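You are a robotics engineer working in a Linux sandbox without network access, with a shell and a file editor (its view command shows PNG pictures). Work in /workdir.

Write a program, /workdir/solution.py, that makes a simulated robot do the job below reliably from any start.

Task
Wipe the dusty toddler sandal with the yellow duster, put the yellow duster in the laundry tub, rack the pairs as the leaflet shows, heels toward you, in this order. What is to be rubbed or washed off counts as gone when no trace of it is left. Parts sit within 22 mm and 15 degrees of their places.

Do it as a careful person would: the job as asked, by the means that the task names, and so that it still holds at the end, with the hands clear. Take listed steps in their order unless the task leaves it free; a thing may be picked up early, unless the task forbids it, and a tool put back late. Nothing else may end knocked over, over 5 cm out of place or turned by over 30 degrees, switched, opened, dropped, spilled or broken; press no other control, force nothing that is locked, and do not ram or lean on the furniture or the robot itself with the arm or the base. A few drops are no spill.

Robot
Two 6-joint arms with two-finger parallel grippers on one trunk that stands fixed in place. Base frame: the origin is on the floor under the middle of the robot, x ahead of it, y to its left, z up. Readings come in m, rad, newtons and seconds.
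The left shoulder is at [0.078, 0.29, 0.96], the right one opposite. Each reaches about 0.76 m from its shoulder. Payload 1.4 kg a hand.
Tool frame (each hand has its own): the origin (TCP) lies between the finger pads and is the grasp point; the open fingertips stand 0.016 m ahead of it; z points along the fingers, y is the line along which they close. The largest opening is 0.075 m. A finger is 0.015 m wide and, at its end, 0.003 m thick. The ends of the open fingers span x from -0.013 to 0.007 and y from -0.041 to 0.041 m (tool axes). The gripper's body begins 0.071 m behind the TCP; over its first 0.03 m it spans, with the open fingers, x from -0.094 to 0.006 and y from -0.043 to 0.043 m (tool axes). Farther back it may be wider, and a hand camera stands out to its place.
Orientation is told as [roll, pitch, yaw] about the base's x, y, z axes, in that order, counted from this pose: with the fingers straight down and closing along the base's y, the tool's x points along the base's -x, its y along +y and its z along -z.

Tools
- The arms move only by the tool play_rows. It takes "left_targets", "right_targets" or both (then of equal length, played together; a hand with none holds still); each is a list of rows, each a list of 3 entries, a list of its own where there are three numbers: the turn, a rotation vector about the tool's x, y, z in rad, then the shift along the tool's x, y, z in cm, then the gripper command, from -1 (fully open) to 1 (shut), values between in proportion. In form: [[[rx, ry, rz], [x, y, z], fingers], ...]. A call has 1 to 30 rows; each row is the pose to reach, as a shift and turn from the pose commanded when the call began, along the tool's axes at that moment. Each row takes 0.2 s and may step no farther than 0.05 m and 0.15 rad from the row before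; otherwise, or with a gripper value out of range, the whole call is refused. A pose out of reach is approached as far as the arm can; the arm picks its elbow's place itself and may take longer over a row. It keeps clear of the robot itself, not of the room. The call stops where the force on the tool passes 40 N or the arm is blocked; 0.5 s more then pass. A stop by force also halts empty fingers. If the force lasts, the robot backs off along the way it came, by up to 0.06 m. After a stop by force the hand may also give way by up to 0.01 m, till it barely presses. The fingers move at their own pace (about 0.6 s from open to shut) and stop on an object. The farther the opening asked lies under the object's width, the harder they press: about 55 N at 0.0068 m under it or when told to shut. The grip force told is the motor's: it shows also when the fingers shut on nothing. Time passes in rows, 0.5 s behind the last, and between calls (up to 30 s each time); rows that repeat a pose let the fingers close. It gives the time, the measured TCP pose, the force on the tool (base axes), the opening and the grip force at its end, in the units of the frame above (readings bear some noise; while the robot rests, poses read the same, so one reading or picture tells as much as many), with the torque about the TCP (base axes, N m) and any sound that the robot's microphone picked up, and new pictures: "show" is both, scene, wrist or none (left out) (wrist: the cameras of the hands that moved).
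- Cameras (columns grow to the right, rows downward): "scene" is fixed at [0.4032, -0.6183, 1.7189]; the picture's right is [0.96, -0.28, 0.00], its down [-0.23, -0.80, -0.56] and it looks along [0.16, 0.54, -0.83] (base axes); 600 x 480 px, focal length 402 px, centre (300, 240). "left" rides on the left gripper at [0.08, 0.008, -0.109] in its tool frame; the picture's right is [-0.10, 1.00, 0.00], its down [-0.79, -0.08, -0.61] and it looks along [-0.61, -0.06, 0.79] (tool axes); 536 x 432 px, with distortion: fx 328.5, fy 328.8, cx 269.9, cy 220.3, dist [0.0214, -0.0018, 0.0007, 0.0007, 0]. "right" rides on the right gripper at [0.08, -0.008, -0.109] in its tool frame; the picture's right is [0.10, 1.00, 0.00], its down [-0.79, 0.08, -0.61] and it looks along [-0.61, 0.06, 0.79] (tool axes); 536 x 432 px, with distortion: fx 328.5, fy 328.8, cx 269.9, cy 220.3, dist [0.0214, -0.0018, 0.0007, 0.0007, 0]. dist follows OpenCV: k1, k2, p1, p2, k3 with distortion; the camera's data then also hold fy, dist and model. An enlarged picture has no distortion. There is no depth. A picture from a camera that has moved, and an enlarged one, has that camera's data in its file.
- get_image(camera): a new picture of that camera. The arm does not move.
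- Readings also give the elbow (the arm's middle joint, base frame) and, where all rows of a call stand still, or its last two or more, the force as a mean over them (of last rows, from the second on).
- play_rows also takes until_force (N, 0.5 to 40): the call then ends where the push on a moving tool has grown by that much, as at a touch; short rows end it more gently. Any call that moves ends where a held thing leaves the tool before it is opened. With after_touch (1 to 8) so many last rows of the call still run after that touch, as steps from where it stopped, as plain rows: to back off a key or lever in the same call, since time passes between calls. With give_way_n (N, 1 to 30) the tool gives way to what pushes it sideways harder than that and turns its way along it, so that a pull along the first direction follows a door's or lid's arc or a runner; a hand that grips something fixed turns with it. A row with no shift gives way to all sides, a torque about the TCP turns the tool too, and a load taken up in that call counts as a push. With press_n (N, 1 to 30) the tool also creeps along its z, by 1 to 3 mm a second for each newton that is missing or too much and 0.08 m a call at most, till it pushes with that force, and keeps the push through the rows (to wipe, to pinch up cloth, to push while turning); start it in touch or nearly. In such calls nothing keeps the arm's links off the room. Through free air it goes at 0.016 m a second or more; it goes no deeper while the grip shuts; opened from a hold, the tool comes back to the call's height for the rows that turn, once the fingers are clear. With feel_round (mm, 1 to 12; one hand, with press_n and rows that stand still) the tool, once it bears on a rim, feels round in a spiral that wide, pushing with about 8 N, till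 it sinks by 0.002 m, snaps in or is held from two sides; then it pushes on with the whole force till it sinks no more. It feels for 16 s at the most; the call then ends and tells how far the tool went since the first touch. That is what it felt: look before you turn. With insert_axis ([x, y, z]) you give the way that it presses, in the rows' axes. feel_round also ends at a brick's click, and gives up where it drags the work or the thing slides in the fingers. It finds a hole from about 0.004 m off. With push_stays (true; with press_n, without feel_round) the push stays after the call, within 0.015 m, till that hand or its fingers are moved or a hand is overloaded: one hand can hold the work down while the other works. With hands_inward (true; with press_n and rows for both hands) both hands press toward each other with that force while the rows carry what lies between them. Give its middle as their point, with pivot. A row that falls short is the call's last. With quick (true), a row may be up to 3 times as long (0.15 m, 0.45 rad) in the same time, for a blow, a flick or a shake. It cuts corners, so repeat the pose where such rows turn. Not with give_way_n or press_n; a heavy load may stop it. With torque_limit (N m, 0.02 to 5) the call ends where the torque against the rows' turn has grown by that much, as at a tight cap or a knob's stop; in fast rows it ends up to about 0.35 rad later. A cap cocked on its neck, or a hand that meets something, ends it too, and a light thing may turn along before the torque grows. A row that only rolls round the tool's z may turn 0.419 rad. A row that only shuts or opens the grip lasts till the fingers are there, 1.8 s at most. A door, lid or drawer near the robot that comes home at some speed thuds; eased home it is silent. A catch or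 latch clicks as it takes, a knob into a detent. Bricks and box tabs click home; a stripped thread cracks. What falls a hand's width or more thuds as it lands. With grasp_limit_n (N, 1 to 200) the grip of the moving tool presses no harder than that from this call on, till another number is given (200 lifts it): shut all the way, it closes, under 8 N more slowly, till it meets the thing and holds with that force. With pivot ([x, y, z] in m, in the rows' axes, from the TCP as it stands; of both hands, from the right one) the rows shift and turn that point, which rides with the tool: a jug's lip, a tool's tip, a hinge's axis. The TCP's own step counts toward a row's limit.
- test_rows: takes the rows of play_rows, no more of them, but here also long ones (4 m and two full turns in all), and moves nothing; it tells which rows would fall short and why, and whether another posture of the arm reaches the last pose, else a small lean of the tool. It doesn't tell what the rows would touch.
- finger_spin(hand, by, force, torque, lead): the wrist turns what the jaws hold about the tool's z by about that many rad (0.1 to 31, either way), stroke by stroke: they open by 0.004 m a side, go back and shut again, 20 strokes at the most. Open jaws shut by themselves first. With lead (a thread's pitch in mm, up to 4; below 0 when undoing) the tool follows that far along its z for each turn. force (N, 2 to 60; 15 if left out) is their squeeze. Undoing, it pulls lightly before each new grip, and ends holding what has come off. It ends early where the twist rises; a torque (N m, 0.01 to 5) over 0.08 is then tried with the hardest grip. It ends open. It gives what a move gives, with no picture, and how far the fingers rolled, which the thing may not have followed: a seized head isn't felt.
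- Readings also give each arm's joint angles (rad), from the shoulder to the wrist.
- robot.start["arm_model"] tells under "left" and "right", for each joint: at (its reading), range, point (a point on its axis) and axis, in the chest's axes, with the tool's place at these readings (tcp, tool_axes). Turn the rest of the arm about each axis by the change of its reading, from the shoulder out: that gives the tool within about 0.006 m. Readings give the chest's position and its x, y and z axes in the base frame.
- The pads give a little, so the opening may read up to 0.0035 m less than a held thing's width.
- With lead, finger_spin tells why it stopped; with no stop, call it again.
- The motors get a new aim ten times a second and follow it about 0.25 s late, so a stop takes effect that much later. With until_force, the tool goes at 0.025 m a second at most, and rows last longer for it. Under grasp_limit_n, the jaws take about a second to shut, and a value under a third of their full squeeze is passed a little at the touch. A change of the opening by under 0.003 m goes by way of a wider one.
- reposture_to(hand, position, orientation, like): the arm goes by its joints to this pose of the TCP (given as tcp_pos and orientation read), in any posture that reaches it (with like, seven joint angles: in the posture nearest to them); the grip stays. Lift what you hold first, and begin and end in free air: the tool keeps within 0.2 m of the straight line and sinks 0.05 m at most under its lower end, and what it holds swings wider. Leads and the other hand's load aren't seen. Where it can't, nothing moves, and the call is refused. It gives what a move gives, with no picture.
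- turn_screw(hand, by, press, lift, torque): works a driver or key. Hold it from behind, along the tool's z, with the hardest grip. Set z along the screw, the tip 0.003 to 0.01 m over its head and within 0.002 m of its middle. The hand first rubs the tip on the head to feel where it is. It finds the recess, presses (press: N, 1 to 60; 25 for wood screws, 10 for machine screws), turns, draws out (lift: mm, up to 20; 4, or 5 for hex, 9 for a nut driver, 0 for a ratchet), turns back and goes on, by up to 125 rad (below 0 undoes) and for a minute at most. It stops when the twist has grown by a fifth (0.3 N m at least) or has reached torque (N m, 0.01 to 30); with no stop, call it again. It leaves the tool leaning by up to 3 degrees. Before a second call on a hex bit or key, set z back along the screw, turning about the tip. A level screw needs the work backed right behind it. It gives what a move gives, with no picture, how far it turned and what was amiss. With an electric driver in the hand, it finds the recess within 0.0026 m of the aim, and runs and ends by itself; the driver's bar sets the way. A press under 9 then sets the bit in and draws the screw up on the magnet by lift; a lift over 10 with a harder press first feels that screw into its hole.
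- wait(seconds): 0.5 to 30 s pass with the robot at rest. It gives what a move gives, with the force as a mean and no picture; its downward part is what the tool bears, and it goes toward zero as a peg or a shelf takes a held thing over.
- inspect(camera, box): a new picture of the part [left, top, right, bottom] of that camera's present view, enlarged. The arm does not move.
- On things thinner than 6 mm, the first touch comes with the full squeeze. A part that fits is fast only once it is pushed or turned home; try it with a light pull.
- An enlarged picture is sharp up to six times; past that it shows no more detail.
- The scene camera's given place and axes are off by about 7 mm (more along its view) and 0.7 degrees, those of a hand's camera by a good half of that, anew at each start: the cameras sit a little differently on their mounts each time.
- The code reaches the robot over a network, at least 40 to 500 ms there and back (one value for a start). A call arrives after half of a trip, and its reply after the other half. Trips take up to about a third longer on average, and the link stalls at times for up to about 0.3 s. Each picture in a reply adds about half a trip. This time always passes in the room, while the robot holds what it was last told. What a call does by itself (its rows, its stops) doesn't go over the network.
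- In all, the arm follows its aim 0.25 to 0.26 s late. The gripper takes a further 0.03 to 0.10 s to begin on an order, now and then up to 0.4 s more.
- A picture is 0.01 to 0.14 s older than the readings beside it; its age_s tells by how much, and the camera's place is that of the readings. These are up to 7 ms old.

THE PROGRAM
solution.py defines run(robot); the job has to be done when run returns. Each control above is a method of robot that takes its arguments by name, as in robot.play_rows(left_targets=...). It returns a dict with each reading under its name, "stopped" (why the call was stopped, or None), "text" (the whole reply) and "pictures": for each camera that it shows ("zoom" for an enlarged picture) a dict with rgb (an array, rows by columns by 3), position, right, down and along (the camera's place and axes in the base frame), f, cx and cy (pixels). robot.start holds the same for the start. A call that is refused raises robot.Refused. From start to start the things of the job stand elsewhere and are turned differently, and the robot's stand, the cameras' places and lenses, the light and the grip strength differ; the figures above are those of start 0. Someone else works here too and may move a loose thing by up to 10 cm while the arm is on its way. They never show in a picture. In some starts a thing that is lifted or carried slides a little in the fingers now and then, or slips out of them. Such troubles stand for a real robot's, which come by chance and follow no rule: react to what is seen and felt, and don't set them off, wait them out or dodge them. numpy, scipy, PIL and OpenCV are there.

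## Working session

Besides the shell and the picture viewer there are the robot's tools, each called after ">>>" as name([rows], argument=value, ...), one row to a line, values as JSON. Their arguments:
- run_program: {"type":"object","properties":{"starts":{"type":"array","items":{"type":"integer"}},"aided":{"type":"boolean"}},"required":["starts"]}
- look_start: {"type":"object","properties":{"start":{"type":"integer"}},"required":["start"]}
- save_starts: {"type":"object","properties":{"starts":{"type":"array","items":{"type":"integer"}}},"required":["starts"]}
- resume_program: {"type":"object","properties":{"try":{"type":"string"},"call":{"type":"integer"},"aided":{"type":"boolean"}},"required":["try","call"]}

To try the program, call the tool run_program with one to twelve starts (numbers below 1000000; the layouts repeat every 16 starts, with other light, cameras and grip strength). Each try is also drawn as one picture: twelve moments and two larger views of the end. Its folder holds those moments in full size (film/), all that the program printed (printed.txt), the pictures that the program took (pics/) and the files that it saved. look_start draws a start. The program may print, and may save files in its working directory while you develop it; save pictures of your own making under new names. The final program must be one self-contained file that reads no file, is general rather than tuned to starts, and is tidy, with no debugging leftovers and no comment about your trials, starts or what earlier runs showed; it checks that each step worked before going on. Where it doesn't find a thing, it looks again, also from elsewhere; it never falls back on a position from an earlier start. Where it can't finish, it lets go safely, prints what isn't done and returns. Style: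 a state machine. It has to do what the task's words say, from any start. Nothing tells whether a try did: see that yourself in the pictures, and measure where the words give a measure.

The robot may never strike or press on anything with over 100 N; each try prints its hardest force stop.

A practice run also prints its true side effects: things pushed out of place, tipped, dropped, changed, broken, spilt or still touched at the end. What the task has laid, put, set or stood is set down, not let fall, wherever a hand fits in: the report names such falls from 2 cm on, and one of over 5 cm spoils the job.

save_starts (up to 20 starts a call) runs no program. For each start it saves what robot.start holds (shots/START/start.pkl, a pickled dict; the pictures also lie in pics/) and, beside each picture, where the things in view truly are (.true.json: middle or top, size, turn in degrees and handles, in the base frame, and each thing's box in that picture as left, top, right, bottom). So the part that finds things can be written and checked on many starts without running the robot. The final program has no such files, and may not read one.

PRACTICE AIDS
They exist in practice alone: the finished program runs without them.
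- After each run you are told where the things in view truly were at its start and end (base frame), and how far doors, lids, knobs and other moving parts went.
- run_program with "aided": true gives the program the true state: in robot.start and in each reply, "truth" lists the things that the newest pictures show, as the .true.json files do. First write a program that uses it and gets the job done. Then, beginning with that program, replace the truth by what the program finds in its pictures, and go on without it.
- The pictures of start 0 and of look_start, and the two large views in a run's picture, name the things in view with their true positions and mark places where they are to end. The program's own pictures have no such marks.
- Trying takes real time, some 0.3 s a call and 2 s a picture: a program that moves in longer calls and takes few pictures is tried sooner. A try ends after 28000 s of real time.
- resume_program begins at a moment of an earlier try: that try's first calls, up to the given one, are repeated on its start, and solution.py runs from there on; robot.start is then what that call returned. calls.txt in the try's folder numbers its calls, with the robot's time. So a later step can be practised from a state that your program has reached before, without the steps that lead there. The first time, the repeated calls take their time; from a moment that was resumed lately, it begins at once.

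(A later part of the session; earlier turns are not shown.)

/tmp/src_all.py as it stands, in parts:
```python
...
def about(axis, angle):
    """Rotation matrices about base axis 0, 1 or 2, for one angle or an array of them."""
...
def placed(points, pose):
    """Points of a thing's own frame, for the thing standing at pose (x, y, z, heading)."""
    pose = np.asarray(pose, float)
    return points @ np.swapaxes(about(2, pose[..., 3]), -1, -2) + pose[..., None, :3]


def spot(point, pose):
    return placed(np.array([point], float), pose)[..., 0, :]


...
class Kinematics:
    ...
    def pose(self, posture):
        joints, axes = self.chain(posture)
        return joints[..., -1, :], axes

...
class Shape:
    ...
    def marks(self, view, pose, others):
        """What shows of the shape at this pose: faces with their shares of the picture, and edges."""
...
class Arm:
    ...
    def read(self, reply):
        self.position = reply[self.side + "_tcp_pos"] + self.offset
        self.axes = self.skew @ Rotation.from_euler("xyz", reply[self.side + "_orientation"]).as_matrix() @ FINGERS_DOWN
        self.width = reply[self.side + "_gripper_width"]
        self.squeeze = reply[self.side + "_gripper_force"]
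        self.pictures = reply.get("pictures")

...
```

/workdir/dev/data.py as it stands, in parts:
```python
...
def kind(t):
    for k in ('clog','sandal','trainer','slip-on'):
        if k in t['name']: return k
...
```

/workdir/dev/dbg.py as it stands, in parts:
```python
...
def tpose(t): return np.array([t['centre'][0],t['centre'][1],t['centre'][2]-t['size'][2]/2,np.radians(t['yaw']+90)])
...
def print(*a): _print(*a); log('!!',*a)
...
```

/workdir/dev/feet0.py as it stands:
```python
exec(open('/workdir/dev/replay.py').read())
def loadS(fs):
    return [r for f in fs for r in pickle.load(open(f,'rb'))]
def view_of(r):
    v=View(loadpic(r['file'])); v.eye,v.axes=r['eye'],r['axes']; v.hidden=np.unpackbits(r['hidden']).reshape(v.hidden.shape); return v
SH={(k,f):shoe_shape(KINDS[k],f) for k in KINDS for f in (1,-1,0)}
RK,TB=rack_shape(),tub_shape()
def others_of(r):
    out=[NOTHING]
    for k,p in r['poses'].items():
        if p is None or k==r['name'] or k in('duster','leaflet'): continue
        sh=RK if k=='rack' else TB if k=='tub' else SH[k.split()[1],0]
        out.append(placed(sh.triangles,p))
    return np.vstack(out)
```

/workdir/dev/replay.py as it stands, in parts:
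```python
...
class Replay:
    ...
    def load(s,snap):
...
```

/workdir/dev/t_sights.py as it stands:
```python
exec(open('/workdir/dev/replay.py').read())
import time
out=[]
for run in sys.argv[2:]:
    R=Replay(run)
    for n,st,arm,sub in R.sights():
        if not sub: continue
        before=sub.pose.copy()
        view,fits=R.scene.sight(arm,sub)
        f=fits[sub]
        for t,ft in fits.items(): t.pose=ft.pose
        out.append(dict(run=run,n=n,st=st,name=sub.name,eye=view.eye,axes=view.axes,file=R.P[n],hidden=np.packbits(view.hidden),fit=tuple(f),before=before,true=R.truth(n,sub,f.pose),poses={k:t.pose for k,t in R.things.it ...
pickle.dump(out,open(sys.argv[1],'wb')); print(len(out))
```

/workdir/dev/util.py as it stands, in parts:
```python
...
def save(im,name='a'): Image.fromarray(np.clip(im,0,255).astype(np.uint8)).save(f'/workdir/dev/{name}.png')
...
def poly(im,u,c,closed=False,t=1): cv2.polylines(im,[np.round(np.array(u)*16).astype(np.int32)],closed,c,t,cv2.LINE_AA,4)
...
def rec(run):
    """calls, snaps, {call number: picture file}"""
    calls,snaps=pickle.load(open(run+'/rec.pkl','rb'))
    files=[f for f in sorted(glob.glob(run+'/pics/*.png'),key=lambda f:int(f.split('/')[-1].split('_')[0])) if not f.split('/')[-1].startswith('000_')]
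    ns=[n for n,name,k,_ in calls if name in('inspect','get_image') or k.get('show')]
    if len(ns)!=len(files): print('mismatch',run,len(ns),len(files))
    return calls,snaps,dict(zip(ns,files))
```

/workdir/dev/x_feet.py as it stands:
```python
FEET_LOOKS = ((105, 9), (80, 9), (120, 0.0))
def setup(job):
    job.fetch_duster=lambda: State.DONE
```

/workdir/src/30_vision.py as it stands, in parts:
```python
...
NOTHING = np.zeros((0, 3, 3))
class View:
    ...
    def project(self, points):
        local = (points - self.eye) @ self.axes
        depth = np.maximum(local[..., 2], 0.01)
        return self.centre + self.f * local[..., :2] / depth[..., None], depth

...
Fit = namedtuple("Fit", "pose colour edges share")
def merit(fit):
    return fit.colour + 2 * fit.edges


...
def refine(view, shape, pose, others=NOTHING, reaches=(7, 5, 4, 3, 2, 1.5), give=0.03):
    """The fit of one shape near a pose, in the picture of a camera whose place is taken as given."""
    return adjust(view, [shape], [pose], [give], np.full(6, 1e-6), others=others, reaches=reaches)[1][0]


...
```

>>> run_program(starts=[0,1,2,3,4,5,6,7,8,9,10,11], aided=true)

```text
start 0: the program ran to its end; ended at 200 s after 76 calls; force stops 0; side effects: none; picture: runs/021_start0/film.png
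truly, at the start (base frame, m): yellow duster middle [0.732, 0.449, 0.751]; dusty toddler sandal middle [0.521, 0.126, 0.763], turned -97.0 degrees; tub top [0.771, -0.413, 0.744], turned -70.0 degrees; toddler clog middle [0.52, 0.223, 0.765], turned -83.0 degrees; toddler clog middle [0.504, 0.455, 0.765], turned -33.0 degrees; toddler sandal middle [0.528, -0.106, 0.763], turned 67.0 degrees; toddler trainer middle [0.533, -0.252, 0.775], turned -93.0 degrees; toddler trainer middle [0.537, 0.326, 0.775], turned -94.0 degrees; toddler slip-on middle [0.544, -0.433, 0.767], turned 56.0 degrees; toddler slip-on middle [0.539, 0.028, 0.767], turned -101.0 degrees
truly, at the end (base frame, m): yellow duster middle [0.732, 0.449, 0.751]; dusty toddler sandal middle [0.521, 0.126, 0.763], turned -97.0 degrees; tub top [0.771, -0.413, 0.744], turned -70.0 degrees; toddler clog middle [0.52, 0.223, 0.765], turned -83.0 degrees; toddler clog middle [0.504, 0.455, 0.765], turned -33.0 degrees; toddler sandal middle [0.528, -0.106, 0.763], turned 67.0 degrees; toddler trainer middle [0.533, -0.252, 0.775], turned -93.0 degrees; toddler trainer middle [0.537, 0.326, 0.775], turned -94.0 degrees; toddler slip-on middle [0.544, -0.433, 0.767], turned 56.0 degrees; toddler slip-on middle [0.539, 0.028, 0.767], turned -101.0 degrees; laundry tub middle [0.771, -0.413, 0.762], turned -70.0 degrees

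start 1: the program ran to its end; ended at 212 s after 76 calls; force stops 0; side effects: none; picture: runs/021_start1/film.png
truly, at the start (base frame, m): yellow duster middle [0.732, 0.449, 0.751]; dusty toddler sandal middle [0.529, 0.118, 0.763], turned -88.0 degrees; tub top [0.75, -0.403, 0.744], turned -61.0 degrees; toddler clog middle [0.549, 0.209, 0.765], turned -90.0 degrees; toddler clog middle [0.545, 0.459, 0.765], turned 58.0 degrees; toddler sandal middle [0.531, -0.112, 0.763], turned -94.0 degrees; toddler trainer middle [0.527, -0.207, 0.775], turned -99.0 degrees; toddler trainer middle [0.542, 0.339, 0.775], turned -99.0 degrees; toddler slip-on middle [0.467, -0.333, 0.767], turned 44.0 degrees; toddler slip-on middle [0.515, -0.019, 0.767], turned -92.0 degrees
truly, at the end (base frame, m): yellow duster middle [0.732, 0.449, 0.751]; dusty toddler sandal middle [0.529, 0.118, 0.763], turned -88.0 degrees; tub top [0.75, -0.403, 0.744], turned -61.0 degrees; toddler clog middle [0.549, 0.209, 0.765], turned -90.0 degrees; toddler clog middle [0.545, 0.459, 0.765], turned 58.0 degrees; toddler sandal middle [0.531, -0.112, 0.763], turned -94.0 degrees; toddler trainer middle [0.527, -0.207, 0.775], turned -99.0 degrees; toddler trainer middle [0.542, 0.339, 0.775], turned -99.0 degrees; toddler slip-on middle [0.467, -0.333, 0.767], turned 44.0 degrees; toddler slip-on middle [0.515, -0.019, 0.767], turned -92.0 degrees; laundry tub middle [0.75, -0.403, 0.762], turned -61.0 degrees

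start 2: the program ran to its end; ended at 228 s after 79 calls; force stops 0; side effects: none; picture: runs/021_start2/film.png
truly, at the start (base frame, m): yellow duster middle [0.732, 0.449, 0.751]; dusty toddler sandal middle [0.525, 0.122, 0.763], turned -79.0 degrees; tub top [0.784, -0.41, 0.744], turned -99.0 degrees; toddler clog middle [0.524, 0.219, 0.765], turned -89.0 degrees; toddler clog middle [0.528, 0.456, 0.765], turned 26.0 degrees; toddler sandal middle [0.543, -0.097, 0.763], turned -86.0 degrees; toddler trainer middle [0.533, -0.205, 0.775], turned -77.0 degrees; toddler trainer middle [0.534, 0.301, 0.775], turned -100.0 degrees; toddler slip-on middle [0.511, -0.378, 0.767], turned -68.0 degrees; toddler slip-on middle [0.522, -0.001, 0.767], turned 78.0 degrees
truly, at the end (base frame, m): yellow duster middle [0.732, 0.449, 0.751]; dusty toddler sandal middle [0.525, 0.122, 0.763], turned -79.0 degrees; tub top [0.784, -0.41, 0.744], turned -99.0 degrees; toddler clog middle [0.524, 0.219, 0.765], turned -89.0 degrees; toddler clog middle [0.528, 0.456, 0.765], turned 26.0 degrees; toddler sandal middle [0.543, -0.097, 0.763], turned -86.0 degrees; toddler trainer middle [0.533, -0.205, 0.775], turned -77.0 degrees; toddler trainer middle [0.534, 0.301, 0.775], turned -100.0 degrees; toddler slip-on middle [0.511, -0.378, 0.767], turned -68.0 degrees; toddler slip-on middle [0.522, -0.001, 0.767], turned 78.0 degrees; laundry tub middle [0.784, -0.41, 0.762], turned -99.0 degrees

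start 3: the program ran to its end; ended at 212 s after 76 calls; force stops 0; side effects: none; picture: runs/021_start3/film.png
truly, at the start (base frame, m): yellow duster middle [0.732, 0.449, 0.751]; dusty toddler sandal middle [0.522, 0.124, 0.763], turned -88.0 degrees; tub top [0.761, -0.412, 0.744], turned -91.0 degrees; toddler clog middle [0.518, 0.228, 0.765], turned -92.0 degrees; toddler clog middle [0.5, 0.522, 0.765], turned -100.0 degrees; toddler sandal middle [0.497, -0.127, 0.763], turned -87.0 degrees; toddler trainer middle [0.529, -0.225, 0.775], turned -88.0 degrees; toddler trainer middle [0.522, 0.332, 0.775], turned -118.0 degrees; toddler slip-on middle [0.584, -0.383, 0.767], turned 151.0 degrees; toddler slip-on middle [0.517, 0.028, 0.767], turned -100.0 degrees
truly, at the end (base frame, m): yellow duster middle [0.732, 0.449, 0.751]; dusty toddler sandal middle [0.522, 0.124, 0.763], turned -88.0 degrees; tub top [0.761, -0.412, 0.744], turned -91.0 degrees; toddler clog middle [0.518, 0.228, 0.765], turned -92.0 degrees; toddler clog middle [0.5, 0.522, 0.765], turned -100.0 degrees; toddler sandal middle [0.497, -0.127, 0.763], turned -87.0 degrees; toddler trainer middle [0.529, -0.225, 0.775], turned -88.0 degrees; toddler trainer middle [0.522, 0.332, 0.775], turned -118.0 degrees; toddler slip-on middle [0.584, -0.383, 0.767], turned 151.0 degrees; toddler slip-on middle [0.517, 0.028, 0.767], turned -100.0 degrees; laundry tub middle [0.761, -0.412, 0.762], turned -91.0 degrees

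start 4: the program ran to its end; ended at 222 s after 79 calls; force stops 0; side effects: none; picture: runs/021_start4/film.png
truly, at the start (base frame, m): yellow duster middle [0.732, 0.449, 0.751]; dusty toddler sandal middle [0.521, 0.136, 0.763], turned -90.0 degrees; tub top [0.776, -0.411, 0.744], turned -93.0 degrees; toddler clog middle [0.538, 0.223, 0.765], turned -83.0 degrees; toddler clog middle [0.473, 0.469, 0.765], turned 18.0 degrees; toddler sandal middle [0.542, -0.143, 0.763], turned -85.0 degrees; toddler trainer middle [0.559, -0.306, 0.775], turned -89.0 degrees; toddler trainer middle [0.522, 0.322, 0.775], turned -74.0 degrees; toddler slip-on middle [0.569, -0.457, 0.767], turned -117.0 degrees; toddler slip-on middle [0.533, 0.006, 0.767], turned -63.0 degrees
truly, at the end (base frame, m): yellow duster middle [0.732, 0.449, 0.751]; dusty toddler sandal middle [0.521, 0.136, 0.763], turned -90.0 degrees; tub top [0.776, -0.411, 0.744], turned -93.0 degrees; toddler clog middle [0.538, 0.223, 0.765], turned -83.0 degrees; toddler clog middle [0.473, 0.469, 0.765], turned 18.0 degrees; toddler sandal middle [0.542, -0.143, 0.763], turned -85.0 degrees; toddler trainer middle [0.559, -0.306, 0.775], turned -89.0 degrees; toddler trainer middle [0.522, 0.322, 0.775], turned -74.0 degrees; toddler slip-on middle [0.569, -0.457, 0.767], turned -117.0 degrees; toddler slip-on middle [0.533, 0.006, 0.767], turned -63.0 degrees; laundry tub middle [0.776, -0.411, 0.762], turned -93.0 degrees

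start 5: the program ran to its end; ended at 211 s after 78 calls; force stops 0; side effects: none; picture: runs/021_start5/film.png
truly, at the start (base frame, m): yellow duster middle [0.732, 0.449, 0.751]; dusty toddler sandal middle [0.515, 0.106, 0.763], turned -81.0 degrees; tub top [0.677, -0.401, 0.744], turned -83.0 degrees; toddler clog middle [0.522, 0.211, 0.765], turned -84.0 degrees; toddler clog middle [0.519, 0.477, 0.765], turned -112.0 degrees; toddler sandal middle [0.501, -0.087, 0.763], turned 74.0 degrees; toddler trainer middle [0.532, -0.221, 0.775], turned -88.0 degrees; toddler trainer middle [0.529, 0.35, 0.775], turned -76.0 degrees; toddler slip-on middle [0.501, -0.393, 0.767], turned -7.0 degrees; toddler slip-on middle [0.546, 0.007, 0.767], turned -86.0 degrees
truly, at the end (base frame, m): yellow duster middle [0.732, 0.449, 0.751]; dusty toddler sandal middle [0.503, 0.134, 0.763], turned -77.0 degrees; tub top [0.677, -0.401, 0.744], turned -83.0 degrees; toddler clog middle [0.522, 0.211, 0.765], turned -84.0 degrees; toddler clog middle [0.519, 0.477, 0.765], turned -112.0 degrees; toddler sandal middle [0.501, -0.087, 0.763], turned 74.0 degrees; toddler trainer middle [0.532, -0.221, 0.775], turned -88.0 degrees; toddler trainer middle [0.529, 0.35, 0.775], turned -76.0 degrees; toddler slip-on middle [0.501, -0.393, 0.767], turned -7.0 degrees; toddler slip-on middle [0.546, 0.007, 0.767], turned -86.0 degrees; laundry tub middle [0.677, -0.401, 0.762], turned -83.0 degrees

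start 6: the program ran to its end; ended at 365 s after 123 calls; force stops 0; side effects: none; picture: runs/021_start6/film.png
truly, at the start (base frame, m): yellow duster middle [0.732, 0.449, 0.751]; dusty toddler sandal middle [0.52, 0.111, 0.763], turned -97.0 degrees; tub top [0.786, -0.39, 0.744], turned -98.0 degrees; toddler clog middle [0.543, 0.21, 0.765], turned -78.0 degrees; toddler clog middle [0.522, 0.486, 0.765], turned -3.0 degrees; toddler sandal middle [0.538, -0.096, 0.763], turned -94.0 degrees; toddler trainer middle [0.531, -0.213, 0.775], turned -106.0 degrees; toddler trainer middle [0.536, 0.307, 0.775], turned -99.0 degrees; toddler slip-on middle [0.551, -0.392, 0.767], turned -58.0 degrees; toddler slip-on middle [0.533, -0.01, 0.767], turned -85.0 degrees
truly, at the end (base frame, m): yellow duster middle [0.732, 0.449, 0.751]; dusty toddler sandal middle [0.52, 0.111, 0.763], turned -97.0 degrees; tub top [0.786, -0.39, 0.744], turned -98.0 degrees; toddler clog middle [0.543, 0.21, 0.765], turned -78.0 degrees; toddler clog middle [0.522, 0.486, 0.765], turned -3.0 degrees; toddler sandal middle [0.538, -0.096, 0.763], turned -94.0 degrees; toddler trainer middle [0.531, -0.213, 0.775], turned -106.0 degrees; toddler trainer middle [0.536, 0.307, 0.775], turned -99.0 degrees; toddler slip-on middle [0.569, -0.309, 0.767], turned -54.0 degrees; toddler slip-on middle [0.533, -0.01, 0.767], turned -85.0 degrees; laundry tub middle [0.786, -0.39, 0.762], turned -98.0 degrees; toddler shoe rack middle [0.721, 0.05, 0.771], turned -90.0 degrees

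start 7: the program ran to its end; ended at 238 s after 77 calls; force stops 0; side effects: none; picture: runs/021_start7/film.png
truly, at the start (base frame, m): yellow duster middle [0.732, 0.449, 0.751]; dusty toddler sandal middle [0.52, 0.118, 0.763], turned -101.0 degrees; tub top [0.743, -0.406, 0.744], turned -84.0 degrees; toddler clog middle [0.534, 0.208, 0.765], turned -89.0 degrees; toddler clog middle [0.55, 0.503, 0.765], turned 162.0 degrees; toddler sandal middle [0.54, -0.109, 0.763], turned -84.0 degrees; toddler trainer middle [0.534, -0.201, 0.775], turned -84.0 degrees; toddler trainer middle [0.517, 0.302, 0.775], turned -101.0 degrees; toddler slip-on middle [0.495, -0.361, 0.767], turned -7.0 degrees; toddler slip-on middle [0.517, 0.004, 0.767], turned -101.0 degrees
truly, at the end (base frame, m): yellow duster middle [0.732, 0.449, 0.751]; dusty toddler sandal middle [0.52, 0.118, 0.763], turned -101.0 degrees; tub top [0.743, -0.406, 0.744], turned -84.0 degrees; toddler clog middle [0.534, 0.208, 0.765], turned -89.0 degrees; toddler clog middle [0.55, 0.503, 0.765], turned 162.0 degrees; toddler sandal middle [0.54, -0.109, 0.763], turned -84.0 degrees; toddler trainer middle [0.534, -0.201, 0.775], turned -84.0 degrees; toddler trainer middle [0.517, 0.302, 0.775], turned -101.0 degrees; toddler slip-on middle [0.495, -0.361, 0.767], turned -7.0 degrees; toddler slip-on middle [0.517, 0.004, 0.767], turned -101.0 degrees; laundry tub middle [0.743, -0.406, 0.762], turned -84.0 degrees

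start 8: the program ran to its end; ended at 200 s after 77 calls; force stops 0; side effects: none; picture: runs/021_start8/film.png
truly, at the start (base frame, m): yellow duster middle [0.732, 0.449, 0.751]; dusty toddler sandal middle [0.535, 0.102, 0.763], turned -82.0 degrees; tub top [0.76, -0.406, 0.744], turned -79.0 degrees; toddler clog middle [0.512, 0.219, 0.765], turned -70.0 degrees; toddler clog middle [0.519, 0.503, 0.765], turned 40.0 degrees; toddler sandal middle [0.517, -0.116, 0.763], turned -88.0 degrees; toddler trainer middle [0.53, -0.243, 0.775], turned -108.0 degrees; toddler trainer middle [0.524, 0.337, 0.775], turned -106.0 degrees; toddler slip-on middle [0.541, -0.403, 0.767], turned -90.0 degrees; toddler slip-on middle [0.545, 0.019, 0.767], turned -90.0 degrees
truly, at the end (base frame, m): yellow duster middle [0.732, 0.449, 0.751]; dusty toddler sandal middle [0.535, 0.102, 0.763], turned -82.0 degrees; tub top [0.76, -0.406, 0.744], turned -79.0 degrees; toddler clog middle [0.512, 0.219, 0.765], turned -70.0 degrees; toddler clog middle [0.519, 0.503, 0.765], turned 40.0 degrees; toddler sandal middle [0.517, -0.116, 0.763], turned -88.0 degrees; toddler trainer middle [0.53, -0.243, 0.775], turned -108.0 degrees; toddler trainer middle [0.524, 0.337, 0.775], turned -106.0 degrees; toddler slip-on middle [0.541, -0.403, 0.767], turned -90.0 degrees; toddler slip-on middle [0.545, 0.019, 0.767], turned -90.0 degrees; laundry tub middle [0.76, -0.406, 0.762], turned -79.0 degrees

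start 9: the program ran to its end; ended at 205 s after 77 calls; force stops 0; side effects: none; picture: runs/021_start9/film.png
truly, at the start (base frame, m): yellow duster middle [0.732, 0.449, 0.751]; dusty toddler sandal middle [0.516, 0.097, 0.763], turned -100.0 degrees; tub top [0.752, -0.388, 0.744], turned -92.0 degrees; toddler clog middle [0.514, 0.243, 0.765], turned -91.0 degrees; toddler clog middle [0.517, 0.484, 0.765], turned 1.0 degrees; toddler sandal middle [0.537, -0.136, 0.763], turned -90.0 degrees; toddler trainer middle [0.533, -0.23, 0.775], turned -105.0 degrees; toddler trainer middle [0.53, 0.325, 0.775], turned -97.0 degrees; toddler slip-on middle [0.532, -0.393, 0.767], turned 72.0 degrees; toddler slip-on middle [0.535, -0.021, 0.767], turned -83.0 degrees
truly, at the end (base frame, m): yellow duster middle [0.732, 0.449, 0.751]; dusty toddler sandal middle [0.516, 0.097, 0.763], turned -100.0 degrees; tub top [0.752, -0.388, 0.744], turned -92.0 degrees; toddler clog middle [0.514, 0.243, 0.765], turned -91.0 degrees; toddler clog middle [0.517, 0.484, 0.765], turned 1.0 degrees; toddler sandal middle [0.537, -0.136, 0.763], turned -90.0 degrees; toddler trainer middle [0.533, -0.23, 0.775], turned -105.0 degrees; toddler trainer middle [0.53, 0.325, 0.775], turned -97.0 degrees; toddler slip-on middle [0.532, -0.393, 0.767], turned 72.0 degrees; toddler slip-on middle [0.535, -0.021, 0.767], turned -83.0 degrees; laundry tub middle [0.752, -0.388, 0.762], turned -92.0 degrees

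start 10: the program ran to its end; ended at 352 s after 116 calls; force stops 0; side effects: none; picture: runs/021_start10/film.png
truly, at the start (base frame, m): yellow duster middle [0.682, 0.399, 0.751]; dusty toddler sandal middle [0.469, 0.052, 0.763], turned -85.0 degrees; tub top [0.744, -0.46, 0.744], turned -96.0 degrees; toddler clog middle [0.499, 0.168, 0.765], turned -93.0 degrees; toddler clog middle [0.497, 0.475, 0.765], turned 69.0 degrees; toddler sandal middle [0.469, -0.173, 0.763], turned -90.0 degrees; toddler trainer middle [0.465, -0.274, 0.775], turned -94.0 degrees; toddler trainer middle [0.472, 0.266, 0.775], turned -89.0 degrees; toddler slip-on middle [0.535, -0.433, 0.767], turned 91.0 degrees; toddler slip-on middle [0.492, -0.041, 0.767], turned 81.0 degrees; toddler shoe rack middle [0.671, 0.0, 0.771], turned -90.0 degrees
truly, at the end (base frame, m): yellow duster middle [0.682, 0.399, 0.751]; dusty toddler sandal middle [0.469, 0.052, 0.763], turned -85.0 degrees; tub top [0.744, -0.46, 0.744], turned -96.0 degrees; toddler clog middle [0.499, 0.168, 0.765], turned -93.0 degrees; toddler clog middle [0.497, 0.475, 0.765], turned 69.0 degrees; toddler sandal middle [0.469, -0.173, 0.763], turned -90.0 degrees; toddler trainer middle [0.465, -0.274, 0.775], turned -94.0 degrees; toddler trainer middle [0.472, 0.266, 0.775], turned -89.0 degrees; toddler slip-on middle [0.5, -0.353, 0.767], turned 83.0 degrees; toddler slip-on middle [0.492, -0.041, 0.767], turned 81.0 degrees; laundry tub middle [0.744, -0.46, 0.762], turned -96.0 degrees; toddler shoe rack middle [0.671, 0.0, 0.771], turned -90.0 degrees

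start 11: the program ran to its end; ended at 206 s after 74 calls; force stops 0; side effects: none; picture: runs/021_start11/film.png
truly, at the start (base frame, m): yellow duster middle [0.632, 0.349, 0.751]; dusty toddler sandal middle [0.441, -0.016, 0.763], turned -94.0 degrees; tub top [0.756, -0.49, 0.744], turned -59.0 degrees; toddler clog middle [0.432, 0.125, 0.765], turned -71.0 degrees; toddler clog middle [0.447, 0.363, 0.765], turned -86.0 degrees; toddler sandal middle [0.394, -0.229, 0.763], turned 21.0 degrees; toddler trainer middle [0.483, -0.528, 0.775], turned -121.0 degrees; toddler trainer middle [0.421, 0.227, 0.775], turned 89.0 degrees; toddler slip-on middle [0.464, -0.416, 0.767], turned -92.0 degrees; toddler slip-on middle [0.423, -0.103, 0.767], turned 88.0 degrees; toddler shoe rack middle [0.621, -0.05, 0.771], turned -90.0 degrees
truly, at the end (base frame, m): yellow duster middle [0.632, 0.349, 0.751]; dusty toddler sandal middle [0.441, -0.016, 0.763], turned -94.0 degrees; tub top [0.756, -0.49, 0.744], turned -59.0 degrees; toddler clog middle [0.432, 0.125, 0.765], turned -71.0 degrees; toddler clog middle [0.447, 0.363, 0.765], turned -86.0 degrees; toddler sandal middle [0.394, -0.229, 0.763], turned 21.0 degrees; toddler trainer middle [0.483, -0.528, 0.775], turned -121.0 degrees; toddler trainer middle [0.421, 0.227, 0.775], turned 89.0 degrees; toddler slip-on middle [0.464, -0.416, 0.767], turned -92.0 degrees; toddler slip-on middle [0.423, -0.103, 0.767], turned 88.0 degrees; laundry tub middle [0.756, -0.49, 0.762], turned -59.0 degrees
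```

```bash
cd /workdir
for s in 0 1 2 3 4 5 6 7 8 9 10 11; do echo "== $s $(grep -E 'TOLD|!!|doubt|LOOK_A' runs/021_start$s/log.txt | tr '\n' ' ') $(tail -1 runs/021_start$s/log.txt)"; grep leftness runs/021_start$s/log.txt | tail -24 | awk '{printf "%s:%s@%s ", substr($3,1,2), $5, substr($7,3); if (NR%8==0) print ""}'; done; grep -h 'leftness.*sandal' runs/021_start*/log.txt | awk '{print $4,$8,$9,$10}' | sort | awk 'NR%3==0' | tr '\n' ';'
```

```text
== 0    TOLD [np.True_, np.True_, np.True_, np.True_] left sandal  end calls 76 sim 198 real 434 cpu 62
cl:-9.7@103 tr:-0.5@105 cl:13.7@100 sa:10.2@100 sl:-12.4@89 sa:-11.7@104 tr:12.8@105 sl:6.2@106 
cl:-2.7@79 tr:2.4@81 cl:6.9@80 sa:12.1@81 sl:-6.7@81 sa:-9.0@80 tr:0.5@80 sl:6.6@80 
cl:-11.3@109 tr:-1.4@109 cl:11.8@105 sa:14.5@100 sl:-14.6@88 sa:-15.7@117 tr:3.0@109 sl:10.1@120 
== 1    TOLD [np.True_, np.True_, np.True_, np.True_] left sandal  end calls 76 sim 211 real 469 cpu 70
cl:-10.3@102 tr:-5.6@91 cl:13.8@99 sa:12.6@90 sl:-3.0@94 sa:-13.8@89 tr:-2.0@101 sl:6.2@107 
cl:-6.2@80 tr:-4.9@82 cl:9.6@80 sa:11.5@81 sl:-3.1@75 sa:-15.7@81 tr:0.7@81 sl:2.5@80 
cl:-12.9@116 tr:-6.2@99 cl:12.5@99 sa:13.8@89 sl:-7.9@100 sa:-13.7@91 tr:-3.3@103 sl:8.7@118 
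== 2    TOLD [np.True_, np.True_, np.True_, np.True_] left sandal  end calls 79 sim 226 real 465 cpu 61
cl:-6.8@104 tr:-2.9@106 cl:9.0@105 sa:11.7@105 sl:-4.1@106 sa:-12.1@89 tr:5.4@103 sl:4.1@104 
cl:-3.4@80 tr:-3.4@81 cl:3.1@79 sa:11.7@80 sl:-5.5@89 sa:-12.0@79 tr:-1.8@82 sl:4.1@81 
cl:-5.2@119 tr:-2.3@108 cl:9.1@102 sa:13.2@105 sl:-5.8@119 sa:-13.9@89 tr:-2.0@104 sl:7.0@109 
== 3    TOLD [np.True_, np.True_, np.True_, np.True_] left sandal  end calls 76 sim 210 real 444 cpu 56
cl:-3.7@103 tr:-1.8@104 cl:11.7@104 sa:13.4@90 sl:-4.2@99 sa:-13.7@98 tr:3.0@100 sl:5.3@103 
cl:-3.7@80 tr:-2.1@80 cl:4.6@80 sa:14.6@81 sl:-5.4@81 sa:-8.9@80 tr:2.7@80 sl:5.2@82 
cl:-8.2@108 tr:-4.8@107 cl:12.0@104 sa:12.8@90 sl:-5.6@90 sa:-8.3@102 tr:2.9@99 sl:6.8@117 
== 4    TOLD [np.True_, np.True_, np.True_, np.True_] left sandal  end calls 79 sim 220 real 451 cpu 60
cl:-8.6@103 tr:-6.6@100 cl:8.9@103 sa:12.2@88 sl:-5.5@99 sa:-9.5@102 tr:5.9@103 sl:4.5@90 
cl:-4.0@81 tr:-5.1@80 cl:3.4@79 sa:10.7@80 sl:-2.9@79 sa:-8.9@81 tr:2.9@80 sl:4.4@81 
cl:-5.4@118 tr:-6.6@100 cl:6.4@91 sa:12.4@91 sl:-5.2@95 sa:-9.4@102 tr:6.9@103 sl:3.1@90 
== 5    TOLD [np.True_, np.True_, np.True_, np.True_] left sandal  end calls 78 sim 210 real 455 cpu 57
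cl:-7.4@100 tr:-4.3@105 cl:11.2@100 sa:12.5@107 sl:-3.4@90 sa:-12.8@102 tr:4.3@103 sl:7.3@105 
cl:-2.3@80 tr:-2.9@79 cl:1.4@80 sa:9.2@80 sl:-3.8@91 sa:-12.2@81 tr:3.8@81 sl:7.0@81 
cl:-3.9@108 tr:-6.7@108 cl:11.6@100 sa:11.2@110 sl:-4.2@94 sa:-14.5@117 tr:0.9@104 sl:5.8@119 
== 6    TOLD [np.True_, np.False_, np.True_] None    TOLD [np.True_, np.True_, np.True_, np.True_] left sandal  end calls 123 sim 363 real 659 cpu 80
cl:-11.2@105 tr:-12.9@99 cl:7.5@90 sa:11.0@103 sl:-8.2@98 sa:-14.1@102 tr:6.5@104 sl:8.3@101 
cl:-5.1@79 tr:-7.8@81 cl:8.5@80 sa:11.8@80 sl:-6.1@91 sa:-7.6@81 tr:5.5@82 sl:6.2@79 
cl:-12.6@118 tr:-8.6@99 cl:9.3@90 sa:13.4@91 sl:-4.2@95 sa:-15.0@103 tr:3.1@108 sl:6.2@108 
== 7    TOLD [np.True_, np.True_, np.True_, np.True_] left sandal  end calls 77 sim 235 real 461 cpu 60
cl:-0.6@109 tr:0.7@98 cl:8.8@100 sa:14.6@100 sl:-17.8@90 sa:-13.4@91 tr:3.7@105 sl:13.0@106 
cl:-3.6@82 tr:-1.4@81 cl:3.9@80 sa:10.0@80 sl:-9.5@79 sa:-10.9@80 tr:2.7@79 sl:3.8@79 
cl:-9.1@116 tr:-1.1@102 cl:5.6@105 sa:14.0@100 sl:-15.7@90 sa:-11.8@91 tr:8.7@107 sl:13.6@119 
== 8    TOLD [np.True_, np.True_, np.True_, np.True_] left sandal  end calls 77 sim 198 real 435 cpu 61
cl:-8.3@105 tr:-7.2@98 cl:12.8@103 sa:12.7@98 sl:-9.2@89 sa:-10.8@89 tr:2.3@90 sl:1.8@89 
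cl:-2.2@81 tr:-4.2@81 cl:5.4@82 sa:9.5@82 sl:-4.8@81 sa:-7.2@81 tr:5.1@81 sl:7.6@82 
cl:-8.2@117 tr:-5.8@102 cl:12.8@108 sa:19.6@98 sl:-4.6@89 sa:-15.5@89 tr:8.2@89 sl:5.0@89 
== 9    TOLD [np.True_, np.True_, np.True_, np.True_] left sandal  end calls 77 sim 204 real 435 cpu 58
cl:-1.8@101 tr:0.9@104 cl:7.5@105 sa:10.6@104 sl:-7.0@91 sa:-11.2@104 tr:9.6@105 sl:12.0@104 
cl:-0.4@78 tr:-2.0@81 cl:2.3@79 sa:11.5@80 sl:-7.0@80 sa:-12.8@81 tr:0.2@80 sl:11.2@81 
cl:-5.6@120 tr:1.9@109 cl:7.6@108 sa:11.7@104 sl:-14.7@91 sa:-12.0@104 tr:4.7@101 sl:14.3@118 
== 10    TOLD [np.True_, np.False_, np.False_] None    TOLD [np.True_, np.True_, np.True_, np.True_] left sandal  end calls 116 sim 349 real 626 cpu 76
cl:-9.4@105 tr:3.4@103 cl:10.1@99 sa:9.7@103 sl:-8.6@104 sa:-14.8@103 tr:9.2@104 sl:0.3@105 
cl:-4.6@79 tr:-7.6@82 cl:5.8@81 sa:9.7@81 sl:-5.1@87 sa:-9.7@82 tr:3.1@81 sl:2.4@82 
cl:-10.8@119 tr:3.5@114 cl:9.8@99 sa:11.2@103 sl:-6.7@118 sa:-14.5@102 tr:2.1@114 sl:8.9@117 
== 11    TOLD [np.True_, np.True_, np.True_, np.True_] left sandal  end calls 74 sim 204 real 453 cpu 65
cl:-9.7@104 tr:-17.0@103 cl:9.5@106 sa:17.0@104 sl:-8.0@104 sa:-10.0@104 sl:4.5@103 tr:3.4@102 
cl:-5.2@81 tr:-2.2@80 cl:6.7@81 sa:9.6@82 sl:-6.7@80 sa:-10.6@80 sl:6.4@82 tr:2.2@81 
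cl:-10.7@115 tr:4.0@118 cl:10.8@117 sa:17.7@108 sl:-6.4@119 sa:-2.9@117 sl:4.6@102 tr:6.9@104 
y-0.01 [0.3478 0.2932] ;y-0.08 [-0.0093 0.0007] ;y-0.08 [-0.0145 0.0159] ;y-0.08 [0.0475 0.0232] ;y-0.10 [-0.0104 0.0135] ;y-0.10 [-0.0195 -0.0011] ;y-0.11 [-0.0092 0.0081] ;y-0.13 [-0.0235 -0.0033] ;y-0.13 [-0.0368 -0.0215] ;y-0.14 [-0.007 0.0045] ;y-0.14 [-0.018 0.0025] ;y-0.14 [0.0063 0.0088] ;y-0.15 [0.0004 0.0002] ;y-0.21 [-0.0198 -0.0366] ;y0.08 [0.2749 0.2416] ;y0.08 [0.4427 0.4096] ;y0.09 [0.4579 0.4188] ;y0.09 [0.4901 0.4441] ;y0.10 [0.4701 0.4261] ;y0.12 [0.4402 0.389 ];y0.12 [0.4634 0.4162] ;y0.12 [0.4795 0.4377] ;y0.13 [0.2162 0.1632] ;y0.14 [0.3782 0.3225] ;y0.14 [0.4637 0.4259] ;y0.14 [0.47 0.4277] ;
```

```bash
cd /workdir && export OMP_NUM_THREADS=1; (python3 dev/t_sights.py /tmp/s3.pkl runs/021_start{0,1,2,3,4,5} & python3 dev/t_sights.py /tmp/s4.pkl runs/021_start{6,7,8,9,10,11}; wait); cp /tmp/s[1-4].pkl dev/
cat >> dev/feet0.py <<'E'
def foot_of(r):
    k=r['name'].split()[1]
    if '/020' in r['run']: return 1 if r['name'][0]=='l' else -1
    mate=r['poses'][('right ' if r['name'][0]=='l' else 'left ')+k]
    if mate is None: return 0
    return 1 if (r['fit'][0][1]>mate[1])==(k=='sandal') else -1
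def crop(v,pose,res=0.0004,im=None):
    tgt=spot((0,0,0.02),pose); z=(tgt-v.eye)/np.linalg.norm(tgt-v.eye); x=-about(2,pose[3])[:,1]; x=x-z*(x@z); x/=np.linalg.norm(x); y=np.cross(z,x)
    A,B=np.meshgrid(np.arange(-0.04,0.04,res),np.arange(-0.1,0.09,res))
    m=v.project(tgt+A[...,None]*x+B[...,None]*y)[0].astype(np.float32)
    w=copy.copy(v); w.axes=np.stack([x,y,z],1); w.f=np.linalg.norm(tgt-v.eye)/res; w.centre=np.array([0.04,0.1])/res
    return gam(cv2.remap(v.rgb,m[...,0],m[...,1],cv2.INTER_CUBIC),0.7),w
def show(v,shape,pose,oth=NOTHING):
    im,w=crop(v,pose); u=w.project(placed(shape.points,pose))[0]
    for e in shape.marks(v,pose,oth)[2]: poly(im,u[e],(0,255,0))
    return im
E
cat > /tmp/t.py <<'E'
exec(open('/workdir/dev/feet0.py').read())
S=[r for r in loadS(['dev/s3.pkl','dev/s4.pkl']) if 'trainer' in r['name']]
rows=[]
for foot in(1,-1):
    Q=[r for r in S if foot_of(r)==foot][::3][:12]; ims=[]
    for r in [Q[i] for i in (0,1,4,9)]:
        v=view_of(r); pose=refine(v,SH['trainer',foot],r['fit'][0],others_of(r)).pose
        ims+=[crop(v,pose)[0],show(v,SH['trainer',foot],pose)]
    rows.append(np.hstack(ims))
save(np.vstack(rows))
E
python3 /tmp/t.py
```

```text
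144
176
```

View /workdir/dev/a.png

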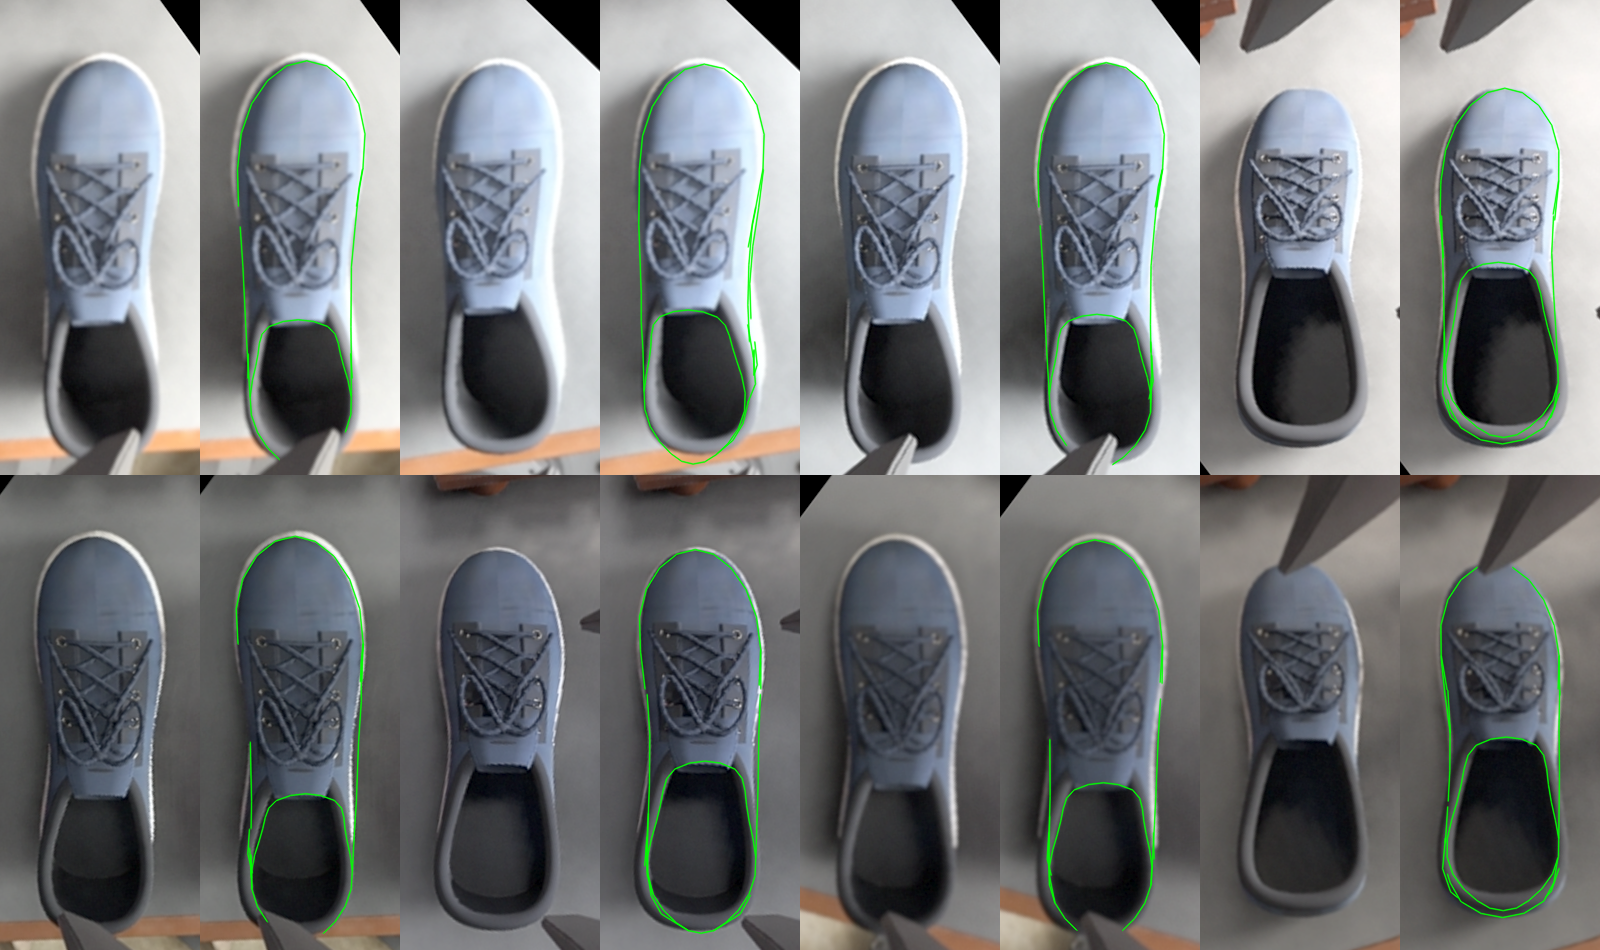

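```bash
cd /workdir && cat > dev/fit3_data.py <<'E'
exec(open('/workdir/dev/feet0.py').read())
S=loadS([f'dev/s{i}.pkl' for i in (1,2,3,4)]); RR={}; out=[]
for r in S:
    if r['run'] not in RR: RR[r['run']]={c[0]:c for c in rec(r['run'])[0]}
    T=[t for t in RR[r['run']][r['n']][3]['truth'] if kind(t) and 'centre' in t]
    if r['true'] is None or merit(Fit(*r['fit']))<1.5: continue
    off=r['true'][:2]-r['fit'][0][:2]; shoes=[]; s=int(r['run'].split('start')[1])
    for name,p in r['poses'].items():
        if p is None or ' ' not in name: continue
        k=name.split()[1]; q=p+[*off,0,0]; c=[tpose(t) for t in T if kind(t)==k and np.linalg.norm(tpose(t)[:2]-q[:2])<0.02]
        foot=foot_of(dict(r,name=name,fit=(p,)))
        shoes.append((k,foot,c[0] if c else q,bool(c) and foot!=0,name==r['name']))
    rk={10:[.671,0],11:[.621,-.05],13:[.671,0],14:[.671,0]}.get(s,[.721,.05])
    out.append(dict(r,eye=r['eye']+[*off,0],shoes=shoes,rack=np.array([*rk,.74,0])))
    sizes={kind(t):t['size'] for t in T}
print(len(out),sizes); pickle.dump(out,open('dev/fit3_data.pkl','wb'))
print({kind(t):t['size'] for t in load()[0]['truth'] if kind(t)})
E
OMP_NUM_THREADS=1 python3 dev/fit3_data.py; cat dev/fitshape.py | head -60; free -g
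```

```text
514 {'sandal': [0.056, 0.144, 0.046], 'clog': [0.055, 0.14, 0.051], 'trainer': [0.053, 0.147, 0.07], 'slip-on': [0.05, 0.144, 0.054]}
{'sandal': [0.056, 0.144, 0.046], 'clog': [0.055, 0.14, 0.051], 'trainer': [0.053, 0.147, 0.07], 'slip-on': [0.05, 0.144, 0.054]}
import sys,os; sys.path.insert(0,'/workdir/dev')
from util import *; from data import *
COLOURS=dict.fromkeys(['pink','lining','red','blue','steel','white','black','tan','wood','aqua','yellow'])
for f in ('10_geometry','20_shapes','30_vision'): exec(open(f'/workdir/src/{f}.py').read())
INIT={
'clog':([(-68,67,20,20,25,24,0,0,0,0,2),(-70,70,23,22.5,27,25,12,12,12,13,15),(-70,64,22.5,22.5,26,23,21,20,22,26,30),(-70,46,21,22,24,21,25,24,25,35,42),(-68,23,17,20,21,19,27,26,26,33,47)],['pink']*4+['lining'],[]),
'sandal':([(-69,69,20,20,25,22,0,0,0,0,3),(-72,72,22.5,22.5,27.5,24,6,6,6,6,8),(-72,72,22.5,22.5,27.5,24,12,12,11,11,12),(-70,70,21,21,26,23,16,15,14,13,15)],['tan','tan','steel','steel'],[((8,26,13,46),(26,27,13,44)),((34,27,13,41),(52,23,13,36))]),
'trainer':([(-71,68,20,19,23,20,1,0,0,1,7),(-73,73,22,21,26,23,9,8,7,7,11),(-72,72,21,20,25,22,21,20,16,13,16),(-71,64,20,20,23,20,38,36,31,28,29),(-69,28,17,19,17,13,57,50,47,47,46),(-64,-12,12,15,14,11,68,60,55,57,64)],['white','white','blue','blue','blue','black'],[]),
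'slip-on':([(-70,69,19,18,23,20,1,0,0,1,5),(-72,72,21,20,25,22,14,13,11,10,12),(-70,65,20,19,22,19,30,28,25,23,24),(-69,35,17,18.5,18,14,46,43,39,37,37),(-65,4,12,15,14,11,54,50,46,45,47)],['black','red','red','red','black'],[])}
def pack(k): r,b,s=INIT[k]; return np.r_[np.ravel(r),np.ravel(s)].astype(float)
def unpack(k,v):
    r,b,s=INIT[k]; n=len(r)*11
    return v[:n].reshape(-1,11),b,v[n:].reshape(-1,2,4)
def verts(k,v):
    r,b,s=unpack(k,v); R=np.array([ring(*x) for x in r]); P=[np.concatenate([R,R[-1:]*[1,0,1]]).reshape(-1,3)]
    for a,c in s: P+= [arch(*a),arch(*c)]
    return np.vstack(P)
def grad(view,sig):
    L=cv2.GaussianBlur(np.log(view.rgb.astype(np.float32)+15),(0,0),sig)
    l=L.mean(2,keepdims=True); F=np.concatenate([l,2.5*(L-l)],2)
    return cv2.Sobel(F,-1,1,0)/8*sig,cv2.Sobel(F,-1,0,1)/8*sig
def samp(im,u):
    sh=u.shape[:-1]; u=u.reshape(-1,2).astype(np.float32); n=len(u); u=np.pad(u,((0,-n%1000),(0,0))).reshape(-1,1000,2)
    return cv2.remap(im,u,None,cv2.INTER_LINEAR).reshape(-1,im.shape[2])[:n].reshape(*sh,-1)
def estr(G,u,n):
    gx,gy=samp(G[0],u),samp(G[1],u)
    a=np.linalg.norm(gx*n[...,:1]+gy*n[...,1:],axis=-1); t=np.linalg.norm(-gx*n[...,1:]+gy*n[...,:1],axis=-1)
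    a=np.maximum(a-t,0); return a/(a+0.06)
def edges2d(view,P,E,pose):
    u=view.project(placed(P,pose))[0]; m=u[E].mean(1); d=u[E[:,1]]-u[E[:,0]]; l=np.linalg.norm(d,axis=1)+1e-9
    return m,np.stack([-d[:,1],d[:,0]],1)/l[:,None],l
def views():
    D=load(); V=[]
    for s in D:
        allt=[t for t,c in D[s]['shoes']]
        for t,c in D[s]['shoes']: V.append(dict(s=s,k=kind(t),t=t,view=View(c),pose=tpose(t),others=[(kind(o),tpose(o)) for o in allt if o is not t],hand=None))
    return V
def draw(view,P,E,pose,im=None,col=(0,255,0)):
    im=gam(view.rgb,0.7).copy() if im is None else im; u=view.project(placed(P,pose))[0]
    for e in E: poly(im,u[e],col)
    return im
if __name__=='__main__':
    V=views(); par={k:pack(k) for k in INIT}; S={k:shoe_shape(*unpack(k,par[k])) for k in INIT}
    for v in V:
        v['c0']=v['view'].centre.copy(); v['mm']=v['view'].f/v['view'].project(v['pose'][:3])[1]/1000
        v['oth']=lambda v=v: np.vstack([placed(S[k].triangles,p) for k,p in v['others']])
        E=S[v['k']].marks(v['view'],v['pose'],v['oth']())[2]; m,n,l=edges2d(v['view'],S[v['k']].points,E,v['pose'])
        G=grad(v['view'],1.5*v['mm']); o=grid(span(22,1),span(22,1))*v['mm']
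        sc=(estr(G,m+o[:,None],n)*l).sum(1)/l.sum(); v['view'].centre=v['c0']+o[sc.argmax()]
    for s in range(16): print(s,np.round([(v['view'].centre-v['c0'])/v['mm'] for v in V if v['s']==s]).astype(int).tolist())
    pickle.dump([v['view'].centre for v in V],open('/workdir/dev/shifts.pkl','wb'))
    ims=[]
    for k in INIT:
        for v in [v for v in V if v['k']==k and v['s'] in (5,8)]:
            ims.append(draw(v['view'],S[k].points,S[k].marks(v['view'],v['pose'],v['oth']())[2],v['pose'])[60:420,60:540])
    save(mont(ims,4))
               total        used        free      shared  buff/cache   available
Mem:               3           0           2           0           0           3
Swap:              0           0           0
```

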